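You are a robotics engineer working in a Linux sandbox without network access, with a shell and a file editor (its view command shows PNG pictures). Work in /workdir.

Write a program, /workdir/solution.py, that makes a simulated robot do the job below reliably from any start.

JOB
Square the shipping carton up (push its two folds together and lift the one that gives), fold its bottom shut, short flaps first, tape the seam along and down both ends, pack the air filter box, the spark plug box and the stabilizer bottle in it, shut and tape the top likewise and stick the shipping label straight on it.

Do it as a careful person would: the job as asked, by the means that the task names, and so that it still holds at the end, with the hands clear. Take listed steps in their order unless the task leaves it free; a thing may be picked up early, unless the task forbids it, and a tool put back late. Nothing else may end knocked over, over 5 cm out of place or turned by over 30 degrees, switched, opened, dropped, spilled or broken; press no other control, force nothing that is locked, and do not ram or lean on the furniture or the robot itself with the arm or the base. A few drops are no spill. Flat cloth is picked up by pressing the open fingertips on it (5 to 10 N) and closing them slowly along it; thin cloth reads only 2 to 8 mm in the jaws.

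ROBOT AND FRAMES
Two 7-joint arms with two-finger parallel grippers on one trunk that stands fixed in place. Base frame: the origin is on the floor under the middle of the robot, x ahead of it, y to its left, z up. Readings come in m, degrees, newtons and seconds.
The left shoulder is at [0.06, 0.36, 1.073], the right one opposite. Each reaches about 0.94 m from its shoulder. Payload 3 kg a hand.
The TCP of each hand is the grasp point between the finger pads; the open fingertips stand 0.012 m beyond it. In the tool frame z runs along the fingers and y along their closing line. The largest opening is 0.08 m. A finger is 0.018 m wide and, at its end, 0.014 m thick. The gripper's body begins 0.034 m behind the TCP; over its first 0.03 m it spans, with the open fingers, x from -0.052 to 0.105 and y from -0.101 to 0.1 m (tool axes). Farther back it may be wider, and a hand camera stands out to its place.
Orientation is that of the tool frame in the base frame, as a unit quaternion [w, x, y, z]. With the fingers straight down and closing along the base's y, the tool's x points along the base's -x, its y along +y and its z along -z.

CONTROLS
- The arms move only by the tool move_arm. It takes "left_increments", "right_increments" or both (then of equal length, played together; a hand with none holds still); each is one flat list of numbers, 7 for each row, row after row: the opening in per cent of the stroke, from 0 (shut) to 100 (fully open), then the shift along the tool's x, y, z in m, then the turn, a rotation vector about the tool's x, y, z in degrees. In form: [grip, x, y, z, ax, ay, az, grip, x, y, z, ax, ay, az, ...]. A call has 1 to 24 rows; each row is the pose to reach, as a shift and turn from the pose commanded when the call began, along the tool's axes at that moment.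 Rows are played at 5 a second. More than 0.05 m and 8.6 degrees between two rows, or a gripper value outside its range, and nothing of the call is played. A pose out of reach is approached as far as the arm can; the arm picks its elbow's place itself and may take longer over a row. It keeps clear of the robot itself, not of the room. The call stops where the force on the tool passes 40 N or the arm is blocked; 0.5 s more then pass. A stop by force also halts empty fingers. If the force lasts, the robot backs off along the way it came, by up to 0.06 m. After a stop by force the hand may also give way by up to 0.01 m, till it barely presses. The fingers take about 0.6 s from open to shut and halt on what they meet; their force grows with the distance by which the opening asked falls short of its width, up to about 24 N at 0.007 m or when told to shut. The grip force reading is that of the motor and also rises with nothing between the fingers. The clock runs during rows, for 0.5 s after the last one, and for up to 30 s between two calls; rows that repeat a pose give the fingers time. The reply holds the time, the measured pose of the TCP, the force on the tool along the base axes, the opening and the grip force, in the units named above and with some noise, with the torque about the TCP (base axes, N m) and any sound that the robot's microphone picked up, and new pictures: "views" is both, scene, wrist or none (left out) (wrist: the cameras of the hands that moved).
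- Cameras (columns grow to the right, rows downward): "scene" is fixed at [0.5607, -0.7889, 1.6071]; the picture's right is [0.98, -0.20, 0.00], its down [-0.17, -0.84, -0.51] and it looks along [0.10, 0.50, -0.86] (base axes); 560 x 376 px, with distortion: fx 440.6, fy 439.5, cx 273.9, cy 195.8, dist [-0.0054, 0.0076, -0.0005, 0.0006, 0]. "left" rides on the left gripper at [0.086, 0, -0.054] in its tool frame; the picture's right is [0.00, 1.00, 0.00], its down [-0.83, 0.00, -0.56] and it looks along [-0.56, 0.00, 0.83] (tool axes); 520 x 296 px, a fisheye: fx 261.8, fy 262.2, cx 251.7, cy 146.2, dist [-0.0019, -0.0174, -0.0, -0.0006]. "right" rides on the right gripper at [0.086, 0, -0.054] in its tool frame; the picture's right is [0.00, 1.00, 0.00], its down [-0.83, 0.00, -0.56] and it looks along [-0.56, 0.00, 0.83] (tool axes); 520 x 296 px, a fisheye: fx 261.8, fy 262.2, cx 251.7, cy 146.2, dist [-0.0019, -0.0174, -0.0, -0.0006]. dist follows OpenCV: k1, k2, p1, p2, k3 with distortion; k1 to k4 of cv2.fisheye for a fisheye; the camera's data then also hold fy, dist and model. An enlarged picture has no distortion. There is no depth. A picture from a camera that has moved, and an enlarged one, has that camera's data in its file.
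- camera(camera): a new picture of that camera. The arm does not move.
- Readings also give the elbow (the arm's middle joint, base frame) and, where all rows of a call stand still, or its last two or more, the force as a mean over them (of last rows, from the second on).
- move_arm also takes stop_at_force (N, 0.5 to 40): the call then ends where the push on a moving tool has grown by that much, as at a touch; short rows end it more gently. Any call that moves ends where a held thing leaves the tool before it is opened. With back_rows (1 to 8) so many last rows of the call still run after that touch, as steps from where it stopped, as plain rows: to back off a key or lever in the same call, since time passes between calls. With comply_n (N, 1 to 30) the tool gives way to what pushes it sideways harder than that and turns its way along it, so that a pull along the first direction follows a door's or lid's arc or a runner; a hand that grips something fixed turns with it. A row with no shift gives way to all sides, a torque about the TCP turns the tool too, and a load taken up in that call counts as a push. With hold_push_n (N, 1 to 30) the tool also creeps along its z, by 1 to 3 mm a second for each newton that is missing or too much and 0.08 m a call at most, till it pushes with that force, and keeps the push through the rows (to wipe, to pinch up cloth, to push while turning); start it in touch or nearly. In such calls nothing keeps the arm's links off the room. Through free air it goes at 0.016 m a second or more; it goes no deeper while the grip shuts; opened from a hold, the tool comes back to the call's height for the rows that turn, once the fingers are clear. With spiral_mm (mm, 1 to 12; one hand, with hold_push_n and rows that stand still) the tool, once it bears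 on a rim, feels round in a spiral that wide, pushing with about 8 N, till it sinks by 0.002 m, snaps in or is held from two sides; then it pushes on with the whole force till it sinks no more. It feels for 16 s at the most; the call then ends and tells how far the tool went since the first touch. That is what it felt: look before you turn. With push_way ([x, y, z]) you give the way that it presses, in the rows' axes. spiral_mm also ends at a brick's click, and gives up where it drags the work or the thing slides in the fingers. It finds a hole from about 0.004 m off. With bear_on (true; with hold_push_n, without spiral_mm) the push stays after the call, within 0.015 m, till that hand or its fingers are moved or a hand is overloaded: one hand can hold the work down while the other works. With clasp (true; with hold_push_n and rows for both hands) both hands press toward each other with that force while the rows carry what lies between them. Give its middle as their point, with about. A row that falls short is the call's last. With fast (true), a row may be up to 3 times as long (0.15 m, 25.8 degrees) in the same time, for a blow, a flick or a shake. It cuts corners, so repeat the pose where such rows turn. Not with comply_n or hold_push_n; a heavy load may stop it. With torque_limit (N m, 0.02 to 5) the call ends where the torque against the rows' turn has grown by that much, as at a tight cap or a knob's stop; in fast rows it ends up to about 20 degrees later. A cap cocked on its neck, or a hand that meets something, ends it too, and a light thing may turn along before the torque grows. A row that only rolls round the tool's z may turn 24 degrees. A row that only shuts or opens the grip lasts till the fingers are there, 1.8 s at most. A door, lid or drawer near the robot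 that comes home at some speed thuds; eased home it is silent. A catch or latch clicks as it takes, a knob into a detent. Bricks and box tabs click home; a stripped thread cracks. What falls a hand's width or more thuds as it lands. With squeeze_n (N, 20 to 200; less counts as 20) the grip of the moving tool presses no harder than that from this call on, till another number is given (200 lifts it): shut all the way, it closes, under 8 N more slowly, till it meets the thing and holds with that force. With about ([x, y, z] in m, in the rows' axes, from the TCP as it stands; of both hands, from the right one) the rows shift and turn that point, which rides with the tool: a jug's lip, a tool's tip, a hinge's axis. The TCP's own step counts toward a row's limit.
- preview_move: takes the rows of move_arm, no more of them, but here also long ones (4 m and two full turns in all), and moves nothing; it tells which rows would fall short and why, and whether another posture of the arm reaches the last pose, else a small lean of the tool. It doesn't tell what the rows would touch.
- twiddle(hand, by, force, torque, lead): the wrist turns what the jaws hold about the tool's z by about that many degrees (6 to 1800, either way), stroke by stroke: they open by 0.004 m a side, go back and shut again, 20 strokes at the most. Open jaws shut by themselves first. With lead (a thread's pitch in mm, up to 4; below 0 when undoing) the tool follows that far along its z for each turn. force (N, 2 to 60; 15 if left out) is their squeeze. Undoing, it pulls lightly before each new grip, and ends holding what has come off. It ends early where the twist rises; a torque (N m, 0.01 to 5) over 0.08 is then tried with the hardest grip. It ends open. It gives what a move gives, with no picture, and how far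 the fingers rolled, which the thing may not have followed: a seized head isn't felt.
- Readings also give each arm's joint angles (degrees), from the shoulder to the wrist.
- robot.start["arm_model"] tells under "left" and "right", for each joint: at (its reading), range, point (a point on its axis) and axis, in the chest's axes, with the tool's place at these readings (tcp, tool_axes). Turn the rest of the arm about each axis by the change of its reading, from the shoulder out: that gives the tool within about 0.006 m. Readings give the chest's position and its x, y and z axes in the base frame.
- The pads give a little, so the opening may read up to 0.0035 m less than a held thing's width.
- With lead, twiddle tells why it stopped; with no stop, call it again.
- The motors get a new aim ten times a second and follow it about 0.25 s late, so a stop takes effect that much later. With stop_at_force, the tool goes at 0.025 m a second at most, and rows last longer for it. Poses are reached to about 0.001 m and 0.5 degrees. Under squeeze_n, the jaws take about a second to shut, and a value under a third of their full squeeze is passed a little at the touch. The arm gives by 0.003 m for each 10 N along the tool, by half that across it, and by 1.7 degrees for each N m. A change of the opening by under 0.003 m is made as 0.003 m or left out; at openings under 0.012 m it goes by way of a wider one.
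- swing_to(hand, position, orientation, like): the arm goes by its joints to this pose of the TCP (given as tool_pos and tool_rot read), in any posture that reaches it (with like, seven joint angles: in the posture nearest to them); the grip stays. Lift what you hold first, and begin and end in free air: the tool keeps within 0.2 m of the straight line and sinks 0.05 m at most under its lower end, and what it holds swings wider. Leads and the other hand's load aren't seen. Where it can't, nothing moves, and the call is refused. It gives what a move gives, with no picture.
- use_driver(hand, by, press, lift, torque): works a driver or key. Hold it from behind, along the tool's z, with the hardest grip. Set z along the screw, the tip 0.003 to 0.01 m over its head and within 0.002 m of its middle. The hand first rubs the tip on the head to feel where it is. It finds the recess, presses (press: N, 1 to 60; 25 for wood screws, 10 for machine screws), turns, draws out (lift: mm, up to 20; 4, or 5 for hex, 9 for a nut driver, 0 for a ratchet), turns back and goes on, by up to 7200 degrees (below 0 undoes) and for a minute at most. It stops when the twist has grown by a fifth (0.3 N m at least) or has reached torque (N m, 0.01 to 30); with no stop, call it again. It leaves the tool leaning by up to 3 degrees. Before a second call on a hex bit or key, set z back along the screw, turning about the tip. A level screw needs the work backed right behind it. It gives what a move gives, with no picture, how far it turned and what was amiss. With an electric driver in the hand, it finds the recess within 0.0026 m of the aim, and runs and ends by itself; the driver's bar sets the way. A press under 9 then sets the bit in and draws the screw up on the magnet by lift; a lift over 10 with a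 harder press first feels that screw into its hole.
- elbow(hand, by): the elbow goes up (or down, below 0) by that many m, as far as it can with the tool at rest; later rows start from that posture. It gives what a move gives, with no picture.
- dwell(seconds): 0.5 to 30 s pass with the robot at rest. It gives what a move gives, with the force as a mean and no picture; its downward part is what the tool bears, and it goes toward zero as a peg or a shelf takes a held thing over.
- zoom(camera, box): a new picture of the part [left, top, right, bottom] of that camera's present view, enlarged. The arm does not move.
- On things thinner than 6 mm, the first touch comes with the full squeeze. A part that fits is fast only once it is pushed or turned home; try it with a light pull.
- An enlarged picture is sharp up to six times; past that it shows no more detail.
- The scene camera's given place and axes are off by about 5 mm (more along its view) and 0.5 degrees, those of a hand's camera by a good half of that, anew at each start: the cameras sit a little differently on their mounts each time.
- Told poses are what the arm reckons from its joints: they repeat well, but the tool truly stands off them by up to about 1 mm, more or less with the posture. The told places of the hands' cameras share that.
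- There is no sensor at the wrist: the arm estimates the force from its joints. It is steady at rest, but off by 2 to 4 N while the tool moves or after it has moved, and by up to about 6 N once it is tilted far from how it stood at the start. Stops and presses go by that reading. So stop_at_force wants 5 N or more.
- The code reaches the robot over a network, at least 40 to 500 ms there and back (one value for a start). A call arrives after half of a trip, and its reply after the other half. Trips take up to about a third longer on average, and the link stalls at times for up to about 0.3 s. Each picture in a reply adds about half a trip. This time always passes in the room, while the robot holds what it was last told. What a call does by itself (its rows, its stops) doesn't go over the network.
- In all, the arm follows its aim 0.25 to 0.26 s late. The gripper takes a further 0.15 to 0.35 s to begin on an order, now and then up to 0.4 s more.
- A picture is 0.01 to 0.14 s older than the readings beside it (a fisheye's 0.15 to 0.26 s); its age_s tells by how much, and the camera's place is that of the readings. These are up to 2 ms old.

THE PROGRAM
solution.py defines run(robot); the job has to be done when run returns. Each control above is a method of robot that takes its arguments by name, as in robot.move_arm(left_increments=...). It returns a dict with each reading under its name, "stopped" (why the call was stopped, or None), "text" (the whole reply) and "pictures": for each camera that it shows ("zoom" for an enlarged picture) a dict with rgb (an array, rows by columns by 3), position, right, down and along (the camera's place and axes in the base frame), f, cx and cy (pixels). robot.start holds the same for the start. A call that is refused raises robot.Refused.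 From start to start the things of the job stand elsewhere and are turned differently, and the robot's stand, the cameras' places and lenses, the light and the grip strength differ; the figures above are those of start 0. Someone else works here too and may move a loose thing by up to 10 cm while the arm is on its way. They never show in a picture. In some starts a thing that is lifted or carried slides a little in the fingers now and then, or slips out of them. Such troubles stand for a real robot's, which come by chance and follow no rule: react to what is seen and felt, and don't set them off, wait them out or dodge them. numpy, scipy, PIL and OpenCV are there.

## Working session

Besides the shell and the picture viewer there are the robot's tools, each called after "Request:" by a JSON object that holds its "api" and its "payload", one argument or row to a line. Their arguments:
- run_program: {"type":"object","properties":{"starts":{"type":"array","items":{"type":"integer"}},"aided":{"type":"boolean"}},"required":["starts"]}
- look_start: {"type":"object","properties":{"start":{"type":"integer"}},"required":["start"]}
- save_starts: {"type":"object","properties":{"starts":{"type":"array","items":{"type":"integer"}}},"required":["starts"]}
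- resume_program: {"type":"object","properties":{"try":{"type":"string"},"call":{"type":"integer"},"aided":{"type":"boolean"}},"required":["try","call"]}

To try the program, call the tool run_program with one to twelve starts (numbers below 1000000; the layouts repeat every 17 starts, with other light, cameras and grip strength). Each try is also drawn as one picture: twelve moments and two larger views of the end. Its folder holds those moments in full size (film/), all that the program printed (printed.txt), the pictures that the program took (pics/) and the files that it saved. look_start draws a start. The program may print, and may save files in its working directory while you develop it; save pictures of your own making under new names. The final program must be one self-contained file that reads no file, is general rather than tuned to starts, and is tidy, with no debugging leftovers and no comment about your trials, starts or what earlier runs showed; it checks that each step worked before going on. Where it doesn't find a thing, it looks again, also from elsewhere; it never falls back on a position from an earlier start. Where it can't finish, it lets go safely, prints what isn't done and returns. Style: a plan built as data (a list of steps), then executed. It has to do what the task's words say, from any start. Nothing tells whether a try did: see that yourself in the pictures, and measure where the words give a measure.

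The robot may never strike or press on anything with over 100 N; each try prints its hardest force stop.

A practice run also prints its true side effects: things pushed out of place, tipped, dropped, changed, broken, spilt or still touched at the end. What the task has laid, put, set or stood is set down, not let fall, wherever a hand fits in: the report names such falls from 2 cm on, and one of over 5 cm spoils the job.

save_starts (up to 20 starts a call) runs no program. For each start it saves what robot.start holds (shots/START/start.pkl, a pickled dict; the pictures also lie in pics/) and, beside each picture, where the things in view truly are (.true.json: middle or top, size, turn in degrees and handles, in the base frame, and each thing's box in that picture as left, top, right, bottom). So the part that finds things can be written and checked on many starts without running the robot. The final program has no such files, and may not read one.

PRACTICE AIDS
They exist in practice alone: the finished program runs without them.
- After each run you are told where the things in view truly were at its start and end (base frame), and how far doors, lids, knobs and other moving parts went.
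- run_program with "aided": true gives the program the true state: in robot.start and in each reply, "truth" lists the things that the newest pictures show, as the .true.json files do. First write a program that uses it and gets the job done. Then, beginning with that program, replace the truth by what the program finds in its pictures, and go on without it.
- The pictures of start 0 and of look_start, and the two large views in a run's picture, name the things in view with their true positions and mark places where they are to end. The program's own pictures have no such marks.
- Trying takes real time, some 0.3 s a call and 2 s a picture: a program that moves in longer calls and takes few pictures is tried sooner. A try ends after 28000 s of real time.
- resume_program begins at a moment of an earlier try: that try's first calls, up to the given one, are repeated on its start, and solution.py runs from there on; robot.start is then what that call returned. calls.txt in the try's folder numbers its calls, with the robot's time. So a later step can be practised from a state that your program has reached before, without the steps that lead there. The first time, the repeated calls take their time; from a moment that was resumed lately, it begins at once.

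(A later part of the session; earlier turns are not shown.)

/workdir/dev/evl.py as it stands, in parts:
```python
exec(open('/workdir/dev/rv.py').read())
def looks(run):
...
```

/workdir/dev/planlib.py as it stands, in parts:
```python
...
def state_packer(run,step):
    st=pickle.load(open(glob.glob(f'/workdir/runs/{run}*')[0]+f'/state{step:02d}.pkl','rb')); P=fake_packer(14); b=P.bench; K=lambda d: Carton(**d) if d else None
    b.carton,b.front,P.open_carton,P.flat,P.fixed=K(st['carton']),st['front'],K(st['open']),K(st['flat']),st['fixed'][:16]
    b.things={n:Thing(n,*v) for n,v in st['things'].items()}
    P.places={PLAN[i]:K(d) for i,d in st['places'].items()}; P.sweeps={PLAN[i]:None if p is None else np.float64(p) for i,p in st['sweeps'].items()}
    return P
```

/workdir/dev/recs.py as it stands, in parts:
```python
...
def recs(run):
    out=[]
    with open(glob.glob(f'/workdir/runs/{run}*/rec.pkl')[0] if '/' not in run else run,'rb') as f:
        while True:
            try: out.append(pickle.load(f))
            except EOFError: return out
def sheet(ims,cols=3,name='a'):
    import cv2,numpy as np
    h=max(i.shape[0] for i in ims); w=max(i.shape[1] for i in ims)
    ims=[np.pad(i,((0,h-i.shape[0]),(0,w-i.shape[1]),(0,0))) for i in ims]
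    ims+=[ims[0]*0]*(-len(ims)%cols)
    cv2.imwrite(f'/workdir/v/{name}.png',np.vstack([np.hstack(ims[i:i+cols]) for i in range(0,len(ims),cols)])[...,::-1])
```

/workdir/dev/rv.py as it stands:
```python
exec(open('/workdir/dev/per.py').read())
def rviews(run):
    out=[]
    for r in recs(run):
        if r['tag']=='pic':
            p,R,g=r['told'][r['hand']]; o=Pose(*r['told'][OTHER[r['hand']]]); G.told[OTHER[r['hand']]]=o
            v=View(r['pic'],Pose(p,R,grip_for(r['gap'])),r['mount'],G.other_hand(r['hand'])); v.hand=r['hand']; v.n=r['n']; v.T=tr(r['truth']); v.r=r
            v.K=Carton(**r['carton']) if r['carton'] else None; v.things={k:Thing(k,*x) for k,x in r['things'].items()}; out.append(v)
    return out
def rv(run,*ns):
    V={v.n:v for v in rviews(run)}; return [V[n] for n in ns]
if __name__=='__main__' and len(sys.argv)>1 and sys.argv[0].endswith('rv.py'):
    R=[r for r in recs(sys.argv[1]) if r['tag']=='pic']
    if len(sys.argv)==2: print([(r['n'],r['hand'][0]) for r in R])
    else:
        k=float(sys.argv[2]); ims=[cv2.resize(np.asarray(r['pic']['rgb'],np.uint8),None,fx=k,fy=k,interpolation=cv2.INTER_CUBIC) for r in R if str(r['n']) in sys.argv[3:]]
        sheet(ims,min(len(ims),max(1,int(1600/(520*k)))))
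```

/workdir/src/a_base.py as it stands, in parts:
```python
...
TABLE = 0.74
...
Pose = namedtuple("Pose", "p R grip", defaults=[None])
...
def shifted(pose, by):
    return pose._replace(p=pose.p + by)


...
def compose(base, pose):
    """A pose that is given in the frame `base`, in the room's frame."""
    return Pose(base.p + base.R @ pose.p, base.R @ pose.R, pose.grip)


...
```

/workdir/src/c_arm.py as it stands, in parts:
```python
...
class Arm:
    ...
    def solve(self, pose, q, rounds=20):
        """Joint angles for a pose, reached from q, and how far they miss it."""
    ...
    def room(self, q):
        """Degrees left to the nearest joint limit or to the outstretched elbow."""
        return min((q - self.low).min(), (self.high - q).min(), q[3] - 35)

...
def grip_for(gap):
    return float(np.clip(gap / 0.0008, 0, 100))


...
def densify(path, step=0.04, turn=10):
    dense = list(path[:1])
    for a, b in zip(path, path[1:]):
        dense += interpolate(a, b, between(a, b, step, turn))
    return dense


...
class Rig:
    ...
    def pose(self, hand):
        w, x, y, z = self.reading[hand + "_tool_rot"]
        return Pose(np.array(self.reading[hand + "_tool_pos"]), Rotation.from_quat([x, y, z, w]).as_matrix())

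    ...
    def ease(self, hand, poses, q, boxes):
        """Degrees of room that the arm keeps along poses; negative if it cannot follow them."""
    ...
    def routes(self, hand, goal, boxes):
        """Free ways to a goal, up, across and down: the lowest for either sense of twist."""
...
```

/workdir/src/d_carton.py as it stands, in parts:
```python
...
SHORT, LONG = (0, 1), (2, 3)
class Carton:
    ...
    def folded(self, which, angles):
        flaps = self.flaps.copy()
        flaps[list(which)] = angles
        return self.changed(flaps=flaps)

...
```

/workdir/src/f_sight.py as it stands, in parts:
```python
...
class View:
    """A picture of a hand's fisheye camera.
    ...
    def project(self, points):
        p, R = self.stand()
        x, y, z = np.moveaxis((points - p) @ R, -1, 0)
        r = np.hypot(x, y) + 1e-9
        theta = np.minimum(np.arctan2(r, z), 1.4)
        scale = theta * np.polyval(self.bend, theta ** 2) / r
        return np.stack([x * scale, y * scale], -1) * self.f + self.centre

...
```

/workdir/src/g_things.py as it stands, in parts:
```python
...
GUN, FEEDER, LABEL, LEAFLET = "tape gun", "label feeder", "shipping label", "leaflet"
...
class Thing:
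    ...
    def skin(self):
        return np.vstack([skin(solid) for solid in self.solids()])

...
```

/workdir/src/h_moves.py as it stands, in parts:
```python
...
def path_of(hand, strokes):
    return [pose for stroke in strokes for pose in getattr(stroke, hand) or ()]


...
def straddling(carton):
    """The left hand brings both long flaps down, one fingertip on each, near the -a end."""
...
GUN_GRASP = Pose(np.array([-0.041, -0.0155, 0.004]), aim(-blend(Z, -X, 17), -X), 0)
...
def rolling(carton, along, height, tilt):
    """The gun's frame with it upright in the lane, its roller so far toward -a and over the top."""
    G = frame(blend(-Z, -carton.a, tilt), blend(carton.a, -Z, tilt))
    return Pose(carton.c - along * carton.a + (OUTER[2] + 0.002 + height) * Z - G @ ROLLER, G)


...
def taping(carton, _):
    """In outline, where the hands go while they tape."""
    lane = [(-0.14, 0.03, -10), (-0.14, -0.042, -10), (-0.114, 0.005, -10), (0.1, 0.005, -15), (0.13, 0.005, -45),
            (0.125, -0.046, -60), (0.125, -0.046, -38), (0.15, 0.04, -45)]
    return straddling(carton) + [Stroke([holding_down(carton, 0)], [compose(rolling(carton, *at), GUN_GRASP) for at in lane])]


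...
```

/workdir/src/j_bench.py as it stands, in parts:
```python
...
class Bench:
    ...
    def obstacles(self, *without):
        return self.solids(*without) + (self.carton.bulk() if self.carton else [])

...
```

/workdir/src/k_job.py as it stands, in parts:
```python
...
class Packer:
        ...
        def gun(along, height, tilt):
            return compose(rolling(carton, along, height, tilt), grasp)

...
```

```bash
cd /workdir && ls runs | tail -32 | tr '\n' ' ' && cat > /tmp/w.py <<'E'
exec(open('/workdir/dev/rv.py').read().split("if __name__")[0])
runs={0:'075_start0',4:'075_start4',9:'075_start9'}
for s in (1,2,3,6,7,11): runs[s]=f'082_start{s}'
for s in (5,8,10,12,13,14,15,16): runs[s]=f'084_start{s}'
ims=[]
for s in sorted(runs):
    R=[r for r in recs(runs[s]) if r['tag']=='pic'][:4]; r=R[3]
    p,Rr,g=r['told'][r['hand']]; v=View(r['pic'],Pose(p,Rr,grip_for(r['gap'])),r['mount'],[])
    xs=np.arange(1.15,0.45,-0.0025); ys=np.arange(-0.45,-1.1,-0.0025)
    P=np.stack(np.broadcast_arrays(xs[:,None],ys[None,:],TABLE),-1)
    im=cv2.remap(np.asarray(r['pic']['rgb'],np.uint8),np.float32(v.project(P)),None,cv2.INTER_LINEAR)
    im=np.clip(im*1.4,0,255).astype(np.uint8).copy()
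    for y in (-.8,-.85,-.9,-.95): 
        j=int((-0.45-y)/0.0025); im[::6,j]=(0,255,0) if y==-.9 else (255,255,0)
    cv2.putText(im,str(s),(5,20),0,.7,(255,255,255),2); ims.append(im)
sheet(ims,6)
E
python3 /tmp/w.py
```

```text
073_start14 074_start0 074_start10 074_start4 074_start9 075_start0 075_start10 075_start4 075_start9 076_start9 077_start0 078_start10 079_start10 080_start0 081_start0 082_start1 082_start11 082_start2 082_start3 082_start5 082_start6 082_start7 082_start8 083_start0 084_start10 084_start12 084_start13 084_start14 084_start15 084_start16 084_start5 084_start8 
```

View /workdir/v/a.png

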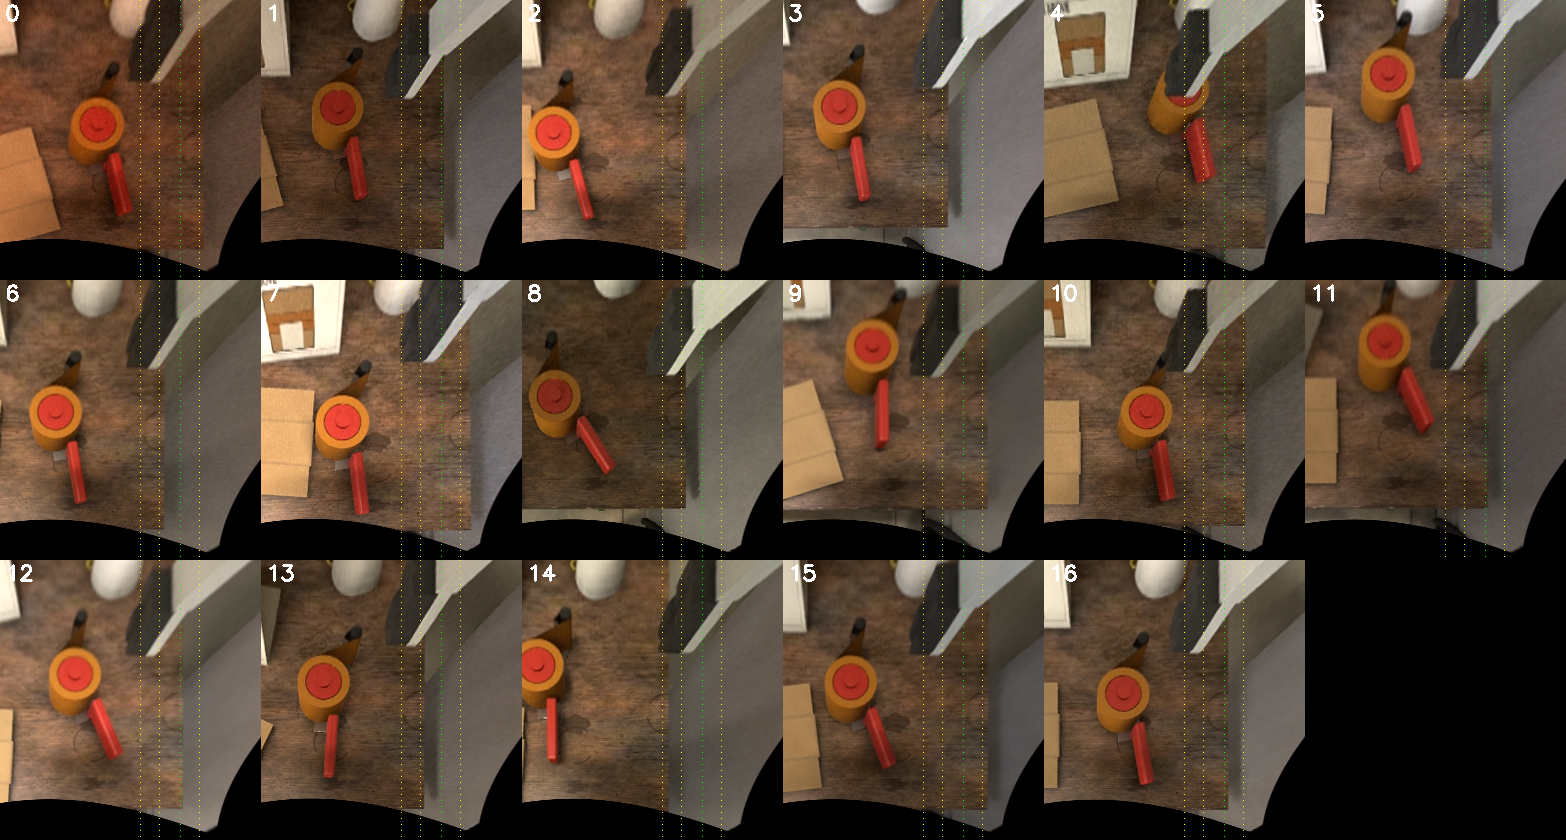

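```bash
cd /workdir && sed -n '412,422p' runs/084_start10/trace.txt | cut -c1-105; sed -n '465,472p' runs/084_start12/trace.txt | cut -c1-105; sed -n '434,440p' runs/084_start10/trace.txt | cut -c1-105; cat src/i_places.py; grep -n "def labelling" -B32 -A14 src/h_moves.py
```

```text
412 1020.9 move | l [0.7677 0.076  1.0297] F[0 0 0] g80.0/0 q[ 22  43  -1  61   2  74 -30] | r [ 0.6095 -
413 1020.9 came | l [0.7677 0.076  1.0297] F[0 0 0] g80.0/0 q[ 22  43  -1  61   2  74 -30] | r [ 0.6095 -
414 1024.1 move | l [ 0.7201 -0.0223  1.0289] F[ 1 -1  0] g80.0/0 q[35 43 -8 61  4 74 27] | r [ 0.6095 -0
415 1024.1 came | l [ 0.7201 -0.0223  1.0289] F[ 1 -1  0] g80.0/0 q[35 43 -8 61  4 74 27] | r [ 0.6095 -0
416 1029.3 move | l [ 0.7362 -0.0229  0.919 ] F[1 0 1] g32.3/0 q[ 30  40   0  90 -39  26 -84] | r [ 0.609
417 1034.0 move | l [ 0.7504 -0.0236  0.825 ] F[0 0 1] g32.3/0 q[  44   55  -20   82 -101   18 -136] | r 
418 1036.8 move | l [ 0.8005 -0.0229  0.8249] F[0 0 0] g32.3/0 q[  38   62  -17   69  -91   16 -149] | r 
419 1038.1 move | l [ 0.8026 -0.0233  0.8317] F[1 1 2] g0.3/40 q[  38   62  -17   69  -92   16 -149] | r 
420 1040.1 move | l [ 0.8027 -0.0235  0.8309] F[2 0 0] g20.3/0 q[  38   62  -17   69  -92   16 -149] | r 
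421 1042.5 move | l [ 0.7685 -0.0233  0.8915] F[2 0 0] g20.3/0 q[  43   50  -19   82  -94   17 -147] | r 
422 1044.0 move | l [ 0.7685 -0.0233  0.8913] F[2 0 0] g20.3/0 q[  43   50  -19   82  -94   17 -147] | r 
465 1128.2 came | l [0.6994 0.0354 1.0292] F[ 0 -1  0] g80.0/0 q[33 32 -8 80  4 66 28] | r [ 0.6591 -0.65
466 1133.4 move | l [0.7158 0.038  0.9211] F[ 1 -2 -2] g31.7/0 q[ 26  33  -1 103 -40  20 -80] | r [ 0.659
467 1138.1 move | l [0.7299 0.0395 0.8239] F[ 2 -3 -1] g31.7/0 q[  47   50  -26   92 -117   15 -118] | r 
468 1140.9 move | l [0.7795 0.0404 0.8234] F[ 0 -1 -2] g31.7/0 q[  42   57  -26   80 -108   11 -128] | r 
469 1142.2 move | l [0.7828 0.0395 0.8321] F[ 1 -2  2] g0.2/38 q[  43   56  -26   80 -110   11 -127] | r 
470 1144.3 move | l [0.7825 0.0398 0.8311] F[ 0 -1 -2] g20.4/0 q[  42   56  -26   80 -110   11 -127] | r 
471 1146.7 move | l [0.7482 0.0402 0.8917] F[ 1 -1 -2] g20.4/0 q[  48   45  -29   92 -110   11 -128] | r 
472 1148.2 move | l [0.7483 0.0402 0.8917] F[ 1 -1 -2] g20.4/0 q[  48   45  -29   92 -110   11 -128] | r 
434 1074.4 move | l [ 0.7499 -0.0252  0.8238] F[1 0 0] g31.5/0 q[  47   56  -24   81  -98   15 -136] | r 
435 1077.2 move | l [ 0.8001 -0.025   0.8229] F[1 0 1] g31.5/0 q[  40   63  -20   69  -88   14 -150] | r 
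436 1079.4 move | l [ 0.8017 -0.0252  0.8316] F[ 1  2 13] g0.3/41 q[  40   62  -21   69  -88   14 -149] |
437 1084.4 move | l [ 0.7003 -0.0248  0.9234] F[ 2 -1  1] g0.3/41 q[  52   38  -24   98  -97   18 -142] |
438 1086.9 move | l [ 0.6476 -0.1848  0.9446] F[ 1 -1  1] g0.3/41 q[  56   44  -13   85  -75   33 -160] |
439 1092.3 move | l [ 0.6274 -0.1851  0.8687] F[1 0 7] g0.3/41 q[  50   48   -4   84  -63   32 -171] | r 
440 1094.1 move | l [ 0.6297 -0.1845  0.8685] F[1 0 1] g8.6/0 q[  49   48   -4   84  -63   32 -172] | r [


# ---------------------------------------------------------------- choosing places

SHARED = np.array([0.68, -0.26, 0])  # about here both arms reach, and the feeder and the gun leave room
STRETCH = 0.705


def lowest(points):
    """Of the points over each small patch of the table, the lowest."""
    points = points[np.argsort(points[:, 2])]
    return points[np.unique(np.round(points[:, :2] / 0.008), axis=0, return_index=True)[1]]


def rim(box):
    """Points along a box's edges."""
    return edge_samples(tuple(box.half), box.round, 0.02)[:, :3] @ box.R.T + box.c


def part(items, first, last):
    return items[int(first * len(items)):int(np.ceil(last * len(items)))]


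def hands_sweep(strokes, span=(0, 1)):
    return [placed(hand_shape(pose.grip), pose) for hand in HANDS
            for pose in densify(part(path_of(hand, strokes), *span), 0.025)]


def sweep(strokes, carton, to, span=(0, 1)):
    """The points that the hands and the carton pass through."""
    stages = [carton.changed(c=pose.p, M=pose.R) for pose in way(carton, to, 0)[:-1]] + [to]
    return lowest(np.vstack(hands_sweep(strokes, span)
                            + [rim(solid) for stage in part(stages, *span) for solid in stage.solids()]))


def excess(value, easy, hard):
    """A cost that is 0 up to an easy value and 1 at a hard one, and steep beyond that."""
    share = np.maximum((value - easy) / (hard - easy), 0)
    return share ** 3 + 30 * np.maximum(share - 1, 0)


class Station:
    """The steps that are done in one place, from the carry that leads there to the one that leads away."""

    def __init__(self, bench, carton, steps):
        self.bench, self.arms = bench, bench.rig.arms
        carton = carton.posed(SHARED, carton.M)
        self.first, self.paths, self.eases = steps[0].after(carton), [], {}
        points, feet = [], []
        for step in steps:
            to = step.after(carton)
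            strokes = step.strokes(carton, to)
            span = (0.6, 1) if step is steps[0] else (0, 0.4) if step.strokes is carrying else (0, 1)
            points.append(sweep(strokes, carton, to, span))
            feet += [skin(Box(to.c, to.M, OUTER))] * (span[1] == 1)
            self.paths += [(hand, part(path_of(hand, strokes), *span)) for hand in HANDS if path_of(hand, strokes)]
            carton = to
        self.points, self.feet = lowest(np.vstack(points)), np.vstack(feet)
        self.tools = [(hand, np.array([pose.p for pose in path]), np.array([pose.R[:, 2] for pose in path]))
                      for hand, path in self.paths]

    def motion(self, dx, dy, turn):
        return Pose(self.first.c + [dx, dy, 0] - level(turn) @ self.first.c, level(turn))

    def strain(self, *shift):
        """What it costs in reach, and in overhang at the table's edge, to do the steps so far off."""
        motion = self.motion(*shift)
        stretch = max(self.arms[hand].stretch(placed(places, motion), ways @ motion.R.T).max()
                      for hand, places, ways in self.tools)
        return excess(stretch, 0.64, STRETCH) + excess(self.bench.front - placed(self.feet, motion)[:, 0].min(), -0.02, 0.02)

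    def crowding(self, *shift):
        """What it costs in nearness to the things that have to stay where they are."""
        return excess(clearance(placed(self.points, self.motion(*shift)), self.bench.solids(*GOODS)), 0.05, 0.008)

    def cramp(self, dx, dy, turn):
        """What it costs in nearness to the joints' limits."""
        cell = round(dx / 0.025), round(dy / 0.04), turn
        if cell not in self.eases:
            self.eases[cell] = min(self.bench.rig.best_ease(hand, [compose(self.motion(dx, dy, turn), pose) for pose in path])
                                   for hand, path in self.paths)
        return excess(self.eases[cell], 16, 3)

    def best_place(self):
        """The carton at the cheapest place; the costs that take long are reckoned only where they matter."""
        shifts = itertools.product(np.arange(-0.11, 0.09, 0.01), np.arange(-0.14, 0.11, 0.01), range(-20, 21, 5))
        queue = sorted((np.sum(np.square(shift) / [0.1, 0.1, 2000]), 0, shift) for shift in shifts)
        costs = self.strain, self.crowding, self.cramp
        while True:
            cost, known, shift = heapq.heappop(queue)
            if known == len(costs):
                return self.first.moved(*shift)
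            heapq.heappush(queue, (cost + costs[known](*shift), known + 1, shift))
288-Slot = namedtuple("Slot", "along across up roll lean")
289-PACKING_LEAN = 16
290-SLOTS = {AIR_FILTER: Slot(-0.025, -0.008, 0.019, -20, 18), SPARK_PLUG: Slot(0.038, -0.008, 0.025, 25, 18),
291-         BOTTLE: Slot(0.013, -0.004, 0.0045, 0, PACKING_LEAN)}
292-
293-
294-def lowering(carton, slot, taken_at):
295-    """The right hand in the open carton, its camera over the -n wall."""
296-    p = at_height(carton.c, taken_at + slot.up) + slot.along * carton.a + slot.across * carton.n
297-    return Pose(p, rot(-carton.n, slot.roll) @ aim(-blend(Z, carton.n, slot.lean), -carton.n), 60)
298-
299-
300-def packing(carton, _):
301-    """In outline, where the right hand goes while it packs."""
302-    return [Stroke(right=[lowering(carton, slot, TABLE + 2 * KINDS[name].stances[0][1]) for name, slot in SLOTS.items()])]
303-
304-
305-HANGING_LABEL = np.array([[-0.04, 0, 0.11], [0.04, 0, 0.11]])  # its far corners, seen from the hand
306-
307-
308-def label_place(carton):
309-    return carton.c + OUTER[2] * Z + 0.036 * carton.n
310-
311-
312-def laying(carton):
313-    """The left hand lets the hanging label's far edge down on the top, and then the rest of it."""
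314-    far = label_place(carton) + 0.054 * carton.a
315-    return [Pose(far - back * carton.a + height * Z, aim(blend(carton.a, -Z, pitch), -carton.n), 0)
316-            for back, height, pitch in ((0.077, 0.1, 32), (0.077, 0.07, 32), (0.088, 0.052, 34),
317-                                        (0.096, 0.036, 40), (0.097, 0.026, 46), (0.097, 0.022, 46))]
318-
319-
320:def labelling(carton, _):
321-    """In outline, where the left hand goes while it lays the label."""
322-    return [Stroke(laying(carton))]
```

```bash
cd /workdir && for d in runs/075_start4 runs/082_start{1,2,3,6,7} runs/084_start{5,8,13,14}; do echo $d; n=$(grep "== 23" $d/log.txt | sed -E 's/\[ *([0-9]+).*/\1/'); awk -v n=$n '$1>n && $1<n+14' $d/trace.txt | cut -c1-72 | grep -B1 -m1 " g0\.[0-9]/[1-9]" ; done
```

```text
runs/075_start4
452 1272.9 move | l [ 0.7826 -0.0526  0.8239] F[ 3  1 -1] g31.5/0 | r [ 
453 1275.5 move | l [ 0.7847 -0.0533  0.832 ] F[4 0 7] g0.5/26 | r [ 0.5
runs/082_start1
409 1021.2 move | l [0.817  0.0679 0.8244] F[ 0  2 -1] g31.7/0 q[  30   
410 1023.5 move | l [0.8196 0.0678 0.8314] F[0 2 8] g0.5/22 q[  30   58 
runs/082_start2
424 1182.5 move | l [0.7922 0.0492 0.824 ] F[0 1 0] g31.6/0 q[  32   55 
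425 1185.0 move | l [0.7944 0.0496 0.8315] F[ 2  1 12] g0.3/29 q[  32   
runs/082_start3
411 1058.5 move | l [0.8488 0.0745 0.8238] F[-1  0  0] g32.2/0 q[ 50  77
412 1060.7 move | l [0.851  0.0742 0.8319] F[ 3  1 12] g0.5/31 q[ 50  77
runs/082_start6
436 1254.7 move | l [0.799  0.0761 0.8233] F[-1  2  1] g32.0/0 q[  30   
437 1257.3 move | l [0.7989 0.0758 0.833 ] F[-8  4 19] g0.6/30 q[  31   
runs/082_start7
504 1249.9 move | l [ 0.8256 -0.0094  0.8245] F[-1  0 -2] g32.3/0 q[ 58 
505 1252.1 move | l [ 0.826  -0.0097  0.8324] F[-4  3 11] g0.3/42 q[ 58 
runs/084_start5
426 1184.6 move | l [ 0.7017 -0.0075  0.8239] F[ 1 -1  0] g32.5/0 q[  40
427 1187.1 move | l [ 0.7036 -0.0075  0.8311] F[ 3  1 11] g0.3/39 q[  41
runs/084_start8
428 1050.6 move | l [0.8522 0.0388 0.8235] F[0 1 0] g31.9/0 q[  23   66 
429 1052.8 move | l [0.8542 0.0389 0.8314] F[3 2 9] g0.6/23 q[  24   65 
runs/084_start13
448 1157.1 move | l [0.8565 0.099  0.8227] F[-1 -2 -1] g32.4/0 q[  -4   
449 1159.4 move | l [0.8593 0.0983 0.8324] F[-5 -2 12] g0.4/28 q[  -4   
runs/084_start14
437 1069.7 move | l [0.816  0.0484 0.8235] F[1 1 0] g31.6/0 q[   0   65 
438 1072.0 move | l [0.8183 0.0478 0.8321] F[ 2  2 11] g0.4/32 q[  -1   
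```

```bash
cd /workdir && grep -H "gun slide\|   feel\|taken gap 2[12]\.[0-9] " runs/08[24]_*/log.txt | grep -A0 "gun slide" | sed -E 's/runs.//; s/.log.txt//; s/ +/ /g' | cut -c1-120; grep -n "gun slide" -B3 -A6 dev/shim.py; grep -n "GUN_GRASP =" -B3 -A40 src/h_moves.py
```

```text
082_start1:[133 370s] gun slide [3. 0. 0.] turn [ 0. -3.5 0. ] (array([-1.7, -0.9, 0.8]), 94)
--
082_start1:[364 918s] gun slide [1.5 0. 0. ] turn [ 0. -3. 0.] (array([-2.4, -2.2, 0.6]), 94)
--
082_start11:[157 399s] gun slide [-3. 0. 0.] turn [0. 0. 0.] (array([-1.2, 0.1, -2. ]), 89)
--
082_start11:[235 553s] gun slide [-3. 0. 0.] turn [0. 0. 0.] (array([-1.2, -0.7, -1.6]), 90)
--
082_start2:[133 415s] gun slide [1.5 0. 0. ] turn [0. 0.5 0. ] (array([-1.8, -0.5, 0.9]), 90)
--
082_start2:[376 1062s] gun slide [1.5 0. 0. ] turn [0. 0. 0.] (array([-1.7, -1.7, -0.4]), 91)
--
082_start3:[120 343s] gun slide [1.5 0. 0. ] turn [0. 1. 0.] (array([-2.3, 0.1, 1.1]), 90)
--
082_start3:[365 953s] gun slide [0. 0. 0.] turn [0. 0.5 0. ] (array([-2. , 0.1, 1.2]), 90)
--
082_start5:[130 395s] gun slide [1.5 0. 0. ] turn [ 0. -0.5 0. ] (array([-2. , 0.8, -1. ]), 90)
--
082_start6:[109 362s] gun slide [0. 0. 0.] turn [0. 0.5 0. ] (array([-1.8, 0.3, -0.6]), 90)
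--
082_start6:[390 1130s] gun slide [0. 0. 0.] turn [ 0. -0.5 0. ] (array([-1. , 0.6, -1.2]), 90)
--
082_start7:[168 452s] gun slide [1.5 0. 0. ] turn [0. 8. 0.] (array([-1.6, -1.3, -0.6]), 81)
--
082_start7:[231 589s] gun slide [3. 0. 0.] turn [0. 2.5 0. ] (array([-1.5, -1. , -0. ]), 88)
--
082_start7:[460 1150s] gun slide [3. 0. 0.] turn [ 0. -0.5 0. ] (array([-2.1, -1.1, -1.6]), 91)
--
084_start10:[132 365s] gun slide [0. 0. 0.] turn [0. 0. 0.] (array([-1.4, -1.1, -0.6]), 90)
--
084_start10:[367 921s] gun slide [0. 0. 0.] turn [0. 0.5 0. ] (array([-1.8, -0.8, -0.7]), 90)
--
084_start12:[155 416s] gun slide [0. 0. 0.] turn [0. 6.5 0. ] (array([-2.4, -1. , 0.2]), 85)
--
084_start12:[415 1024s] gun slide [-1.5 0. 0. ] turn [0. 0.5 0. ] (array([-1.5, -1.4, -1.3]), 90)
--
084_start13:[153 424s] gun slide [3. 0. 0.] turn [0. 0. 0.] (array([-1.9, -1.9, 1.2]), 90)
--
084_start13:[399 1040s] gun slide [1.5 0. 0. ] turn [ 0. -1. 0.] (array([-1.2, -1.4, -1.2]), 90)
--
084_start14:[149 388s] gun slide [1.5 0. 0. ] turn [0. 1.5 0. ] (array([-1.1, 0.5, 0.7]), 89)
--
084_start14:[384 952s] gun slide [0. 0. 0.] turn [0. 0. 0.] (array([-0.9, 0.5, -2.8]), 90)
--
084_start15:[133 359s] gun slide [-3. 0. 0.] turn [0. 0. 0.] (array([-1.4, -0.5, -1.7]), 90)
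--
084_start15:[370 918s] gun slide [-3. 0. 0.] turn [0. 0.5 0. ] (array([-1.6, -0.7, -1.9]), 90)
--
084_start16:[137 387s] gun slide [0. 0. 0.] turn [0. 6.5 0. ] (array([-1.3, 1.3, -1.5]), 83)
--
084_start5:[124 394s] gun slide [-1.5 0. 0. ] turn [ 0. -0.5 0. ] (array([-1.3, -0.7, -2.9]), 90)
--
084_start5:[373 1050s] gun slide [-1.5 0. 0. ] turn [0. 0. 0.] (array([-1.9, 0.1, -2. ]), 90)
--
084_start8:[124 341s] gun slide [1.5 0. 0. ] turn [ 0. -3.5 0. ] (array([-1.8, -0.3, 1.5]), 94)
--
084_start8:[377 937s] gun slide [1.5 0. 0. ] turn [ 0. -2.5 0. ] (array([-1.6, 0.2, 1.1]), 93)
107-_sg=seen_gun_grasp
108-def seen_gun_grasp(v,p):
109-    r=_sg(v,p); g=compose(p,inverse(r)); t=FRESH.get('red tape gun')
110:    log('   gun slide',mm(r.p-GUN_GRASP.p),'turn',np.degrees(to_vector(r.R@GUN_GRASP.R.T)).round(1),t and (mm(g.p-t['centre']),t['tilt'])); return r
229-
230-
231-# The hand leans so far that the handle all but touches its camera: so the heavy gun cannot droop in the jaws.
232:GUN_GRASP = Pose(np.array([-0.041, -0.0155, 0.004]), aim(-blend(Z, -X, 17), -X), 0)
233-
234-
235-def by_the_tail(gun, lean, side):
236-    """The hand over the end of the gun's handle and leaning away from the roller; side 1 turns its camera toward that."""
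237-    ahead = unit(at_height(gun.R[:, 0], 0))
238-    return Pose(gun.p + gun.R @ [-0.135, -0.0155, 0] + 0.004 * Z, aim(-blend(Z, -ahead, lean), side * ahead), 70)
239-
240-
241-TAIL_GRASPS = (-1, 20), (-1, 0), (-1, -15), (1, 20), (1, 0), (1, 40)
242-HANGING_GUN = np.array([depth * blend(Z, X, angle) + aside * Y
243-                        for depth in (0.17, 0.28) for angle in (-30, 0, 30) for aside in (-0.05, 0.05)])
244-
245-
246-def laying_gun(gun, side):
247-    """The hand sets the hanging gun on its roller and lets it down flat."""
248-    ahead = gun.R[:, 0]
249-    return [gripping(shifted(by_the_tail(gun, 20 + angle / 3, side), 0.29 * (ahead + blend(-ahead, Z, angle))), 0)
250-            for angle in (85, 70, 55, 40, 25, 12, 3)]
251-
252-
253-def toppling(gun, way, lean, camera):
254-    """The shut fingers push over the gun that stands on edge."""
255-    top = gun.body().c + 0.046 * Z
256-    return [Pose(top + on * way + up * Z, aim(-blend(Z, camera, lean), camera), 0)
257-            for on, up in ((-0.055, 0.05), (-0.055, 0), (0.035, 0), (0.035, 0.05))]
258-
259-
260-def drawing(thing, shift, lean, camera):
261-    """Both fingertips come down on a thing and draw it over the table."""
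262-    top = at_height(thing.body().c, skin(thing.body())[:, 2].max() + FINGERTIP[2] - 0.0045 + abs(lean) * 0.00013)
263-    return [Pose(top + on * shift + up * Z, aim(-blend(Z, camera, lean), camera), 20)
264-            for on, up in ((0, 0.04), (0, 0), (1, 0), (1, 0.04))]
265-
266-
267-def rolling(carton, along, height, tilt):
268-    """The gun's frame with it upright in the lane, its roller so far toward -a and over the top."""
269-    G = frame(blend(-Z, -carton.a, tilt), blend(carton.a, -Z, tilt))
270-    return Pose(carton.c - along * carton.a + (OUTER[2] + 0.002 + height) * Z - G @ ROLLER, G)
271-
272-
```

```bash
cd /workdir && for r in 082_start7 084_start12 084_start16 082_start11 084_start14 084_start10; do echo "## $r"; grep "== .*tape the\|gun slide\|   feel\|taken gap 2[12]\.[0-9] \|swing right\|heard\|TROUBLE" runs/$r/log.txt | awk '/== 8 /{p=1} /== 22/{p=0} p' | sed -E 's/ +/ /g' | cut -c1-120 | head -22; done; sed -n '125,150p' runs/084_start16/trace.txt | sed -E 's/ \| l .*\| r/ r/' | cut -c1-110
```

```text
## 082_start7
[156 422s] == 8 tape the bottom seam cpu66
[162 434s] taken gap 22.1 44.1
[166 450s] swing right [-62. 40. 73. 104. 45. 49. 66.] -> [-61. 39. 71. 103. 47. 50. 64.]
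[168 452s] gun slide [1.5 0. 0. ] turn [0. 8. 0.] (array([-1.6, -1.3, -0.6]), 81)
[179 470s] feel 16.5 7.1 gap 22.1
[186 482s] feel 12.0 8.7 gap 22.1
[187 486s] ** heard: rip, rip
[190 498s] ** heard: rip, rip, rip
[191 502s] ** heard: rip
[196 513s] ** heard: rip
[197 514s] feel 10.5 5.2 gap 21.8
[198 516s] ** heard: rip
[200 521s] ** heard: snap
[213 555s] swing right [-11. -15. -0. 123. 12. 69. -75.] -> [-10. -15. -1. 123. 12. 69. -74.]
[215 555s] TROUBLE the tape does not run from wall to wall
[225 572s] taken gap 22.1 43.6
[229 587s] swing right [-58. 42. 71. 100. 42. 53. 67.] -> [-57. 40. 69. 100. 44. 54. 65.]
[231 589s] gun slide [3. 0. 0.] turn [0. 2.5 0. ] (array([-1.5, -1. , -0. ]), 88)
[237 599s] ** heard: rip
[237 599s] feel 12.0 2.6 gap 22.1
[238 601s] ** heard: rip
[239 603s] ** heard: rip
## 084_start12
[127 358s] == 8 tape the bottom seam cpu49
[133 370s] TROUBLE the right arm stopped short (stopped in row 5 (right hand): the held thing left the tool; the command
[149 398s] taken gap 22.1 38.1
[153 414s] swing right [-59. 41. 72. 102. 44. 49. 66.] -> [-58. 40. 70. 102. 46. 50. 65.]
[155 416s] gun slide [0. 0. 0.] turn [0. 6.5 0. ] (array([-2.4, -1. , 0.2]), 85)
[162 426s] ** heard: rip
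[162 426s] feel 15.0 3.4 gap 22.1
[163 428s] ** heard: rip
[168 437s] ** heard: rip
[168 437s] feel 9.0 8.6 gap 22.1
[169 441s] ** heard: rip, rip, rip
[172 453s] ** heard: rip, rip, rip
[173 458s] ** heard: rip
[178 467s] ** heard: rip
[181 472s] feel 13.5 7.6 gap 21.8
[182 473s] ** heard: rip
[184 478s] ** heard: snap
[198 514s] swing right [ -9. -15. -0. 123. 12. 69. -73.] -> [ -9. -15. -0. 123. 12. 68. -73.]
[313 777s] TROUBLE the right arm stopped short (stopped in row 4 (right hand): the held thing left the tool; the command
[365 896s] swing right [-17. -11. 0. 129. 14. 60. -84.] -> [-16. -11. -1. 129. 13. 60. -84.]
## 084_start16
[125 356s] == 8 tape the bottom seam cpu55
[131 369s] taken gap 22.1 41.6
[135 385s] swing right [-60. 40. 72. 103. 45. 49. 66.] -> [-60. 39. 71. 103. 47. 50. 64.]
[137 387s] gun slide [0. 0. 0.] turn [0. 6.5 0. ] (array([-1.3, 1.3, -1.5]), 83)
[147 404s] feel 16.5 7.9 gap 22.1
[154 416s] feel 10.5 9.0 gap 22.1
[155 421s] ** heard: rip, rip
[158 433s] ** heard: rip, rip, rip
[159 438s] ** heard: rip
[163 448s] ** heard: rip
[164 449s] feel 7.5 6.3 gap 21.8
[165 451s] ** heard: rip
[167 456s] ** heard: snap
[181 493s] swing right [-10. -16. -0. 123. 12. 69. -74.] -> [-10. -16. 0. 123. 12. 69. -74.]
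[187 503s] TROUBLE the tape does not run from wall to wall
[199 526s] taken gap 22.1 41.6
[202 538s] ** heard: thud
[202 538s] TROUBLE the right arm stopped short (stopped in row 8 (right hand): the held thing left the tool; the command
[217 622s] TROUBLE the right arm stopped short (stopped in row 17 (right hand): the force on the tool passed its limit a
[225 639s] TROUBLE the right arm stopped short (stopped in row 17 (right hand): the force on the tool passed its limit a
[233 657s] TROUBLE the right arm stopped short (stopped in row 17 (right hand): the force on the tool passed its limit a
## 082_start11
[135 355s] == 8 tape the bottom seam cpu46
[141 367s] taken gap 21.8 34.7
[151 383s] taken gap 21.8 35.2
[157 399s] gun slide [-3. 0. 0.] turn [0. 0. 0.] (array([-1.2, 0.1, -2. ]), 89)
[165 411s] ** heard: rip
[165 411s] feel 15.0 6.1 gap 21.8
[166 413s] ** heard: rip
[167 416s] ** heard: rip
[173 424s] feel 13.5 9.9 gap 21.8
[174 429s] ** heard: rip, rip, rip
[177 441s] ** heard: rip, rip, rip
[178 445s] ** heard: rip
[182 454s] ** heard: rip
[182 454s] feel 6.0 5.3 gap 21.8
[184 458s] ** heard: rip
[186 462s] ** heard: snap
[201 489s] taken gap 21.8 35.1
[210 506s] TROUBLE the tape does not run from wall to wall
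[220 522s] taken gap 21.8 34.8
[230 538s] taken gap 21.8 34.6
[235 553s] gun slide [-3. 0. 0.] turn [0. 0. 0.] (array([-1.2, -0.7, -1.6]), 90)
[242 564s] ** heard: rip
## 084_start14
[139 363s] == 8 tape the bottom seam cpu52
[145 375s] taken gap 22.1 32.1
[149 388s] gun slide [1.5 0. 0. ] turn [0. 1.5 0. ] (array([-1.1, 0.5, 0.7]), 89)
[155 398s] ** heard: rip
[155 398s] feel 12.0 4.0 gap 22.1
[156 400s] ** heard: rip, rip
[157 402s] ** heard: rip
[162 409s] feel 10.5 10.9 gap 22.1
[163 414s] ** heard: rip, rip, rip
[166 426s] ** heard: rip, rip, rip
[167 431s] ** heard: rip
[172 441s] ** heard: rip
[173 442s] feel 10.5 7.7 gap 21.9
[174 444s] ** heard: rip
[176 449s] ** heard: snap
[241 607s] swing right [-12. -15. 0. 133. 13. 58. -78.] -> [-13. -14. 1. 133. 14. 59. -78.]
[332 814s] swing right [-17. -16. 0. 134. 14. 60. -84.] -> [-17. -16. -0. 134. 14. 60. -84.]
[360 894s] swing right [-13. -12. 0. 131. 13. 59. -79.] -> [-14. -12. 1. 131. 13. 59. -79.]
## 084_start10
[122 339s] == 8 tape the bottom seam cpu47
[128 351s] taken gap 22.1 40.9
[132 365s] gun slide [0. 0. 0.] turn [0. 0. 0.] (array([-1.4, -1.1, -0.6]), 90)
[139 376s] ** heard: rip
[139 376s] feel 13.5 3.4 gap 22.1
[140 378s] ** heard: rip
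[145 386s] ** heard: rip
[147 389s] feel 12.0 9.6 gap 22.1
[148 394s] ** heard: rip, rip, rip
[151 406s] ** heard: rip, rip, rip
[152 410s] ** heard: rip
[156 418s] ** heard: rip
[157 420s] feel 7.5 6.7 gap 21.9
[158 422s] ** heard: rip
[160 427s] ** heard: snap
[225 581s] swing right [-12. -14. 0. 133. 13. 58. -78.] -> [-13. -15. 1. 133. 14. 58. -79.]
[313 784s] swing right [ -79. -42. 50. 138. 44. 78. -109.] -> [ -74. -38. 47. 138. 40. 76. -106.]
[316 790s] swing right [-17. -11. 0. 129. 14. 60. -84.] -> [-16. -11. -1. 129. 13. 60. -84.]
125 355.6 came r [ 0.5487 -0.4119  1.1642] F[ 0 -1  4] g80.1/0 q[-21 -15  10 123  15  69 -76]
126 361.1 move r [ 0.7015 -0.6744  0.8428] F[-1 -1  4] g55.9/0 q[-30  41   4  98  17  29 -52]
127 361.1 came r [ 0.7015 -0.6744  0.8428] F[-1 -1  4] g55.9/0 q[-30  41   4  98  17  29 -52]
128 362.9 move r [ 0.7021 -0.6745  0.7977] F[-1  0  4] g55.9/0 q[-31  46   4  96  17  25 -54]
129 364.9 move r [ 0.7021 -0.6743  0.7723] F[-1 -1  3] g55.9/0 q[-31  49   5  95  18  24 -54]
130 367.2 move r [ 0.7021 -0.6741  0.7724] F[-1 -1  4] g22.1/42 q[-31  49   5  95  18  24 -54]
131 369.1 move r [ 0.7025 -0.6748  0.8323] F[ 0  0 -1] g22.1/42 q[-30  42   4  98  16  28 -52]
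132 372.2 move r [ 0.7017 -0.675   0.8328] F[-1 -1 -1] g22.1/42 q[-30  42   4  98  16  28 -52]
133 377.1 move r [ 0.7017 -0.6749  0.8325] F[-1  0 -2] g22.1/42 q[-30  42   4  98  16  28 -52]
134 380.2 move r [ 0.6568 -0.6529  1.1   ] F[-2 -1 -2] g22.1/42 q[-30  12   2 102  13  53 -46]
135 385.3 swin r [ 0.735  -0.2385  1.1388] F[-2  2  0] g22.1/42 q[-60  39  71 103  47  50  64]
136 387.2 move r [ 0.8129 -0.2229  1.1374] F[-2  0  2] g22.1/42 q[-42  48  60  82  38  53  72]
137 387.2 came r [ 0.8129 -0.2229  1.1374] F[-2  0  2] g22.1/42 q[-42  48  60  82  38  53  72]
138 390.1 move r [ 0.8129 -0.2233  1.0658] F[-3  0  3] g22.1/42 q[-43  57  62  84  41  51  63]
139 391.8 move r [ 0.8041 -0.2223  1.0657] F[-3  1  2] g22.1/42 q[-45  56  62  87  42  50  62]
140 393.3 move r [ 0.8012 -0.2216  1.0659] F[-2  1  2] g22.1/42 q[-45  56  63  88  42  50  62]
141 394.8 move r [ 0.7979 -0.221   1.0658] F[-2  1  2] g22.1/42 q[-46  55  63  89  42  50  61]
142 396.3 move r [ 0.7959 -0.2204  1.0659] F[0 2 2] g22.1/42 q[-46  55  63  89  42  49  60]
143 397.8 move r [ 0.7941 -0.2201  1.0658] F[2 1 2] g22.1/42 q[-46  55  64  90  42  49  60]
144 399.3 move r [ 0.7933 -0.2203  1.0661] F[3 0 2] g22.1/42 q[-47  55  64  90  43  49  60]
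145 400.8 move r [ 0.7917 -0.2205  1.066 ] F[4 1 2] g22.1/42 q[-47  55  64  91  43  49  59]
146 402.3 move r [ 0.7906 -0.22    1.0663] F[ 4 -2  3] g22.1/42 q[-47  55  64  91  43  49  59]
147 403.7 move r [ 0.7896 -0.2197  1.0662] F[ 5 -1  3] g22.1/42 q[-47  54  64  91  43  48  58]
148 405.8 move r [ 0.7855 -0.2192  1.0857] F[4 0 1] g22.4/42 q[-48  52  65  92  44  49  60]
149 408.5 move r [ 0.7802 -0.2175  1.1226] F[0 1 2] g22.1/42 q[-49  49  66  92  45  50  64]
150 410.2 move r [ 0.7719 -0.2154  1.1237] F[-1  0  2] g22.1/42 q[-51  49  68  94  45  49  64]
```

```bash
cd /workdir && cat dev/planlib.py | head -60; sed -n '272,288p' src/h_moves.py; for r in 084_start10 084_start14 084_start8 084_start15; do n=$(grep -m1 "gun slide" runs/$r/log.txt | sed -E 's/\[ *([0-9]+).*/\1/'); awk -v n=$n '$1>n-4 && $1<n' runs/$r/trace.txt | sed -E 's/ \| l .*\| r/ r/' | cut -c1-110; done
```

```text
exec(open('/workdir/dev/per.py').read())
L=pickle.load(open('/workdir/dev/layouts.pkl','rb'))
def fake_packer(n):
    P=Packer(Fake(14)); b=P.bench; b.front=L[n]['front']; b.things={k:Thing(k,*v) for k,v in L[n].items() if k in KINDS}; b.carton=lying(*L[n]['flat'],2)
    P.log=[]; P.flat=b.carton; P.bring_gun=lambda to:None; P.get_ready=lambda s:None
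    def take(hand,name,grasp,lift=0): t=b.things.pop(name); P.held[hand]=t,grasp; P.log.append(f'{hand[0]}:{name[:3]}({t.c[0]*100:.0f},{t.c[1]*100:.0f}){"P"*bool(grasp.packs)}')
    def put(hand,pose,*a): P.rig.told[hand]=pose; n=P.held[hand][0].name; P.drop_from_mind(hand); c=b.things[n].c; P.log[-1]+=f'>({c[0]*100:.0f},{c[1]*100:.0f})'
    P.take,P.put=take,put; b.seek=b.review=lambda *a:None; b.view=lambda *a:None
    return P
def state_packer(run,step):
    st=pickle.load(open(glob.glob(f'/workdir/runs/{run}*')[0]+f'/state{step:02d}.pkl','rb')); P=fake_packer(14); b=P.bench; K=lambda d: Carton(**d) if d else None
    b.carton,b.front,P.open_carton,P.flat,P.fixed=K(st['carton']),st['front'],K(st['open']),K(st['flat']),st['fixed'][:16]
    b.things={n:Thing(n,*v) for n,v in st['things'].items()}
    P.places={PLAN[i]:K(d) for i,d in st['places'].items()}; P.sweeps={PLAN[i]:None if p is None else np.float64(p) for i,p in st['sweeps'].items()}
    return P

def pressing(carton, along, tilt, force):
    """As rolling, with the roller on the top, allowing for how the arm gives."""
    stiff, soft = blend(-Z, -carton.a, tilt + 11.5), blend(carton.a, -Z, tilt + 11.5)
    return shifted(rolling(carton, along, 0.01, tilt), -force * (0.00036 * stiff[2] * stiff + 0.0018 * soft[2] * soft))


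def taping(carton, _):
    """In outline, where the hands go while they tape."""
    lane = [(-0.14, 0.03, -10), (-0.14, -0.042, -10), (-0.114, 0.005, -10), (0.1, 0.005, -15), (0.13, 0.005, -45),
            (0.125, -0.046, -60), (0.125, -0.046, -38), (0.15, 0.04, -45)]
    return straddling(carton) + [Stroke([holding_down(carton, 0)], [compose(rolling(carton, *at), GUN_GRASP) for at in lane])]


# Where the hand lets each good go: along and across the carton, how much higher than it took the good
# from the table, and its roll and lean in degrees.
Slot = namedtuple("Slot", "along across up roll lean")
129 354.8 move r [ 0.7004 -0.7255  0.8327] F[ 0 -1 -5] g22.1/41 q[-33  45   2  91  18  32 -57]
130 359.6 move r [ 0.7003 -0.7253  0.8329] F[-1 -1 -5] g22.1/41 q[-33  45   2  91  18  32 -57]
131 364.7 move r [ 0.8075 -0.2191  1.138 ] F[-2  0 -5] g22.1/41 q[-15  46  19  61  60  86  65]
146 378.3 move r [ 0.7575 -0.526   0.8319] F[ 1  2 -4] g22.1/32 q[ -6  42  -8  99  22  24 -32]
147 383.1 move r [ 0.7574 -0.5257  0.8321] F[ 1  2 -4] g22.1/32 q[ -6  42  -8  99  22  24 -32]
148 388.2 move r [ 0.8158 -0.2152  1.1371] F[ 1  1 -2] g22.1/32 q[-7 34  8 79 75 70 62]
121 330.7 move r [ 0.7575 -0.6008  0.8327] F[ 0 -1 -6] g22.1/23 q[-26  47   7  88  15  36 -67]
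122 335.5 move r [ 0.7575 -0.6004  0.8329] F[ 0 -1 -6] g22.1/23 q[-26  47   7  88  15  36 -67]
123 341.1 move r [ 0.8396 -0.1779  1.1383] F[ 2  1 -6] g22.1/23 q[-12  44  21  64  63  70  68]
130 349.5 move r [ 0.7317 -0.6614  0.8325] F[ 0  2 -5] g22.1/36 q[-28  46   3  90  19  34 -62]
131 354.2 move r [ 0.7318 -0.661   0.8327] F[ 0  1 -5] g22.1/36 q[-28  46   3  90  19  34 -62]
132 359.4 move r [ 0.7875 -0.3026  1.1388] F[ 0  3 -7] g22.1/36 q[-22  38  16  72  64  87  60]
```

```bash
cd /workdir && cat > /tmp/t.py <<'E'
exec(open('/workdir/dev/planlib.py').read())
for run,q0 in (('084_start16',[-30,42,4,98,16,28,-52]),('084_start10',[-33,45,2,91,18,32,-57])):
    P=state_packer(run,8); g,b=P.rig,P.bench; arm=g.arms['right']
    K=b.carton; gun=b.things.pop(GUN); pose=shifted(compose(gun.pose,GUN_GRASP),0.06*Z)
    g.told['right']=pose; g.load['right']=(gun.skin()-compose(gun.pose,GUN_GRASP).p)@pose.R
    g.told['left']=straddling(K)[-1].left[-1]
    K=b.carton=K.folded(LONG,90); q,_=arm.solve(pose,np.array(q0,float))
    goal=compose(rolling(K,-.14,.03,-10),GUN_GRASP); after=densify([goal,*path_of('right',taping(K,K))])
    print(run,K.c,K.yaw,arm.low,arm.high)
    for route in g.routes('right',goal,b.obstacles()):
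        poses=densify([pose]+route)+after; qq=q; out=[]
        for i,p in enumerate(poses):
            qq,miss=arm.solve(p,qq); out.append((i,round(miss*1000,1),round(arm.room(qq),1),qq.round().astype(int).tolist()))
        print(' ease',g.ease('right',poses,q,b.obstacles()),len(poses),len(after))
        for o in out[::4]: print('   ',o)
        break
E
python3 /tmp/t.py
```

```text
084_start16 [ 0.672 -0.194  0.866] -10.345556006079155 [-164.  -99. -164.    6. -164.  -33. -209.] [164.  99. 164. 174. 164. 179. 119.]
 ease 5.339522931766226 45 25
    (0, np.float64(0.0), np.float64(57.3), [-31, 42, 4, 98, 17, 28, -52])
    (4, np.float64(0.0), np.float64(63.4), [-28, 33, 7, 98, 26, 42, -34])
    (8, np.float64(0.0), np.float64(60.3), [-26, 30, 10, 95, 38, 54, -8])
    (12, np.float64(0.0), np.float64(55.4), [-23, 30, 14, 90, 50, 63, 20])
    (16, np.float64(0.0), np.float64(48.8), [-20, 32, 18, 84, 62, 67, 49])
    (20, np.float64(0.0), np.float64(44.4), [-17, 35, 21, 79, 68, 67, 63])
    (24, np.float64(0.0), np.float64(50.3), [-18, 35, 21, 85, 70, 66, 56])
    (28, np.float64(0.0), np.float64(58.6), [-23, 11, 24, 115, 81, 66, 45])
    (32, np.float64(0.0), np.float64(29.9), [-22, -15, 25, 144, 95, 69, 29])
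    (36, np.float64(0.2), np.float64(8.1), [-14, -30, 25, 166, 114, 69, -8])
    (40, np.float64(0.0), np.float64(12.4), [27, -20, -16, 162, 109, 56, -13])
    (44, np.float64(0.1), np.float64(10.3), [28, -38, -12, 164, 101, 46, 5])
084_start10 [ 0.663 -0.228  0.866] 5.089076159360226 [-164.  -99. -164.    6. -164.  -33. -209.] [164.  99. 164. 174. 164. 179. 119.]
 ease 11.430997415868859 44 25
    (0, np.float64(0.0), np.float64(53.5), [-33, 46, 2, 90, 18, 33, -56])
    (4, np.float64(0.0), np.float64(55.2), [-29, 37, 3, 90, 24, 51, -35])
    (8, np.float64(0.0), np.float64(49.2), [-25, 35, 6, 84, 34, 69, -6])
    (12, np.float64(0.0), np.float64(40.6), [-21, 37, 11, 76, 45, 81, 25])
    (16, np.float64(0.0), np.float64(29.8), [-16, 43, 16, 65, 58, 86, 57])
    (20, np.float64(0.0), np.float64(26.3), [-14, 45, 17, 61, 61, 86, 65])
    (24, np.float64(0.0), np.float64(38.4), [-16, 40, 17, 73, 63, 84, 59])
    (28, np.float64(0.0), np.float64(60.3), [-23, 11, 18, 114, 70, 85, 42])
    (32, np.float64(0.0), np.float64(31.3), [-27, -12, 15, 143, 76, 88, 16])
    (36, np.float64(0.0), np.float64(13.2), [-28, -16, 12, 161, 80, 89, -22])
    (40, np.float64(0.0), np.float64(22.7), [-27, -11, 14, 151, 78, 87, 0])
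```

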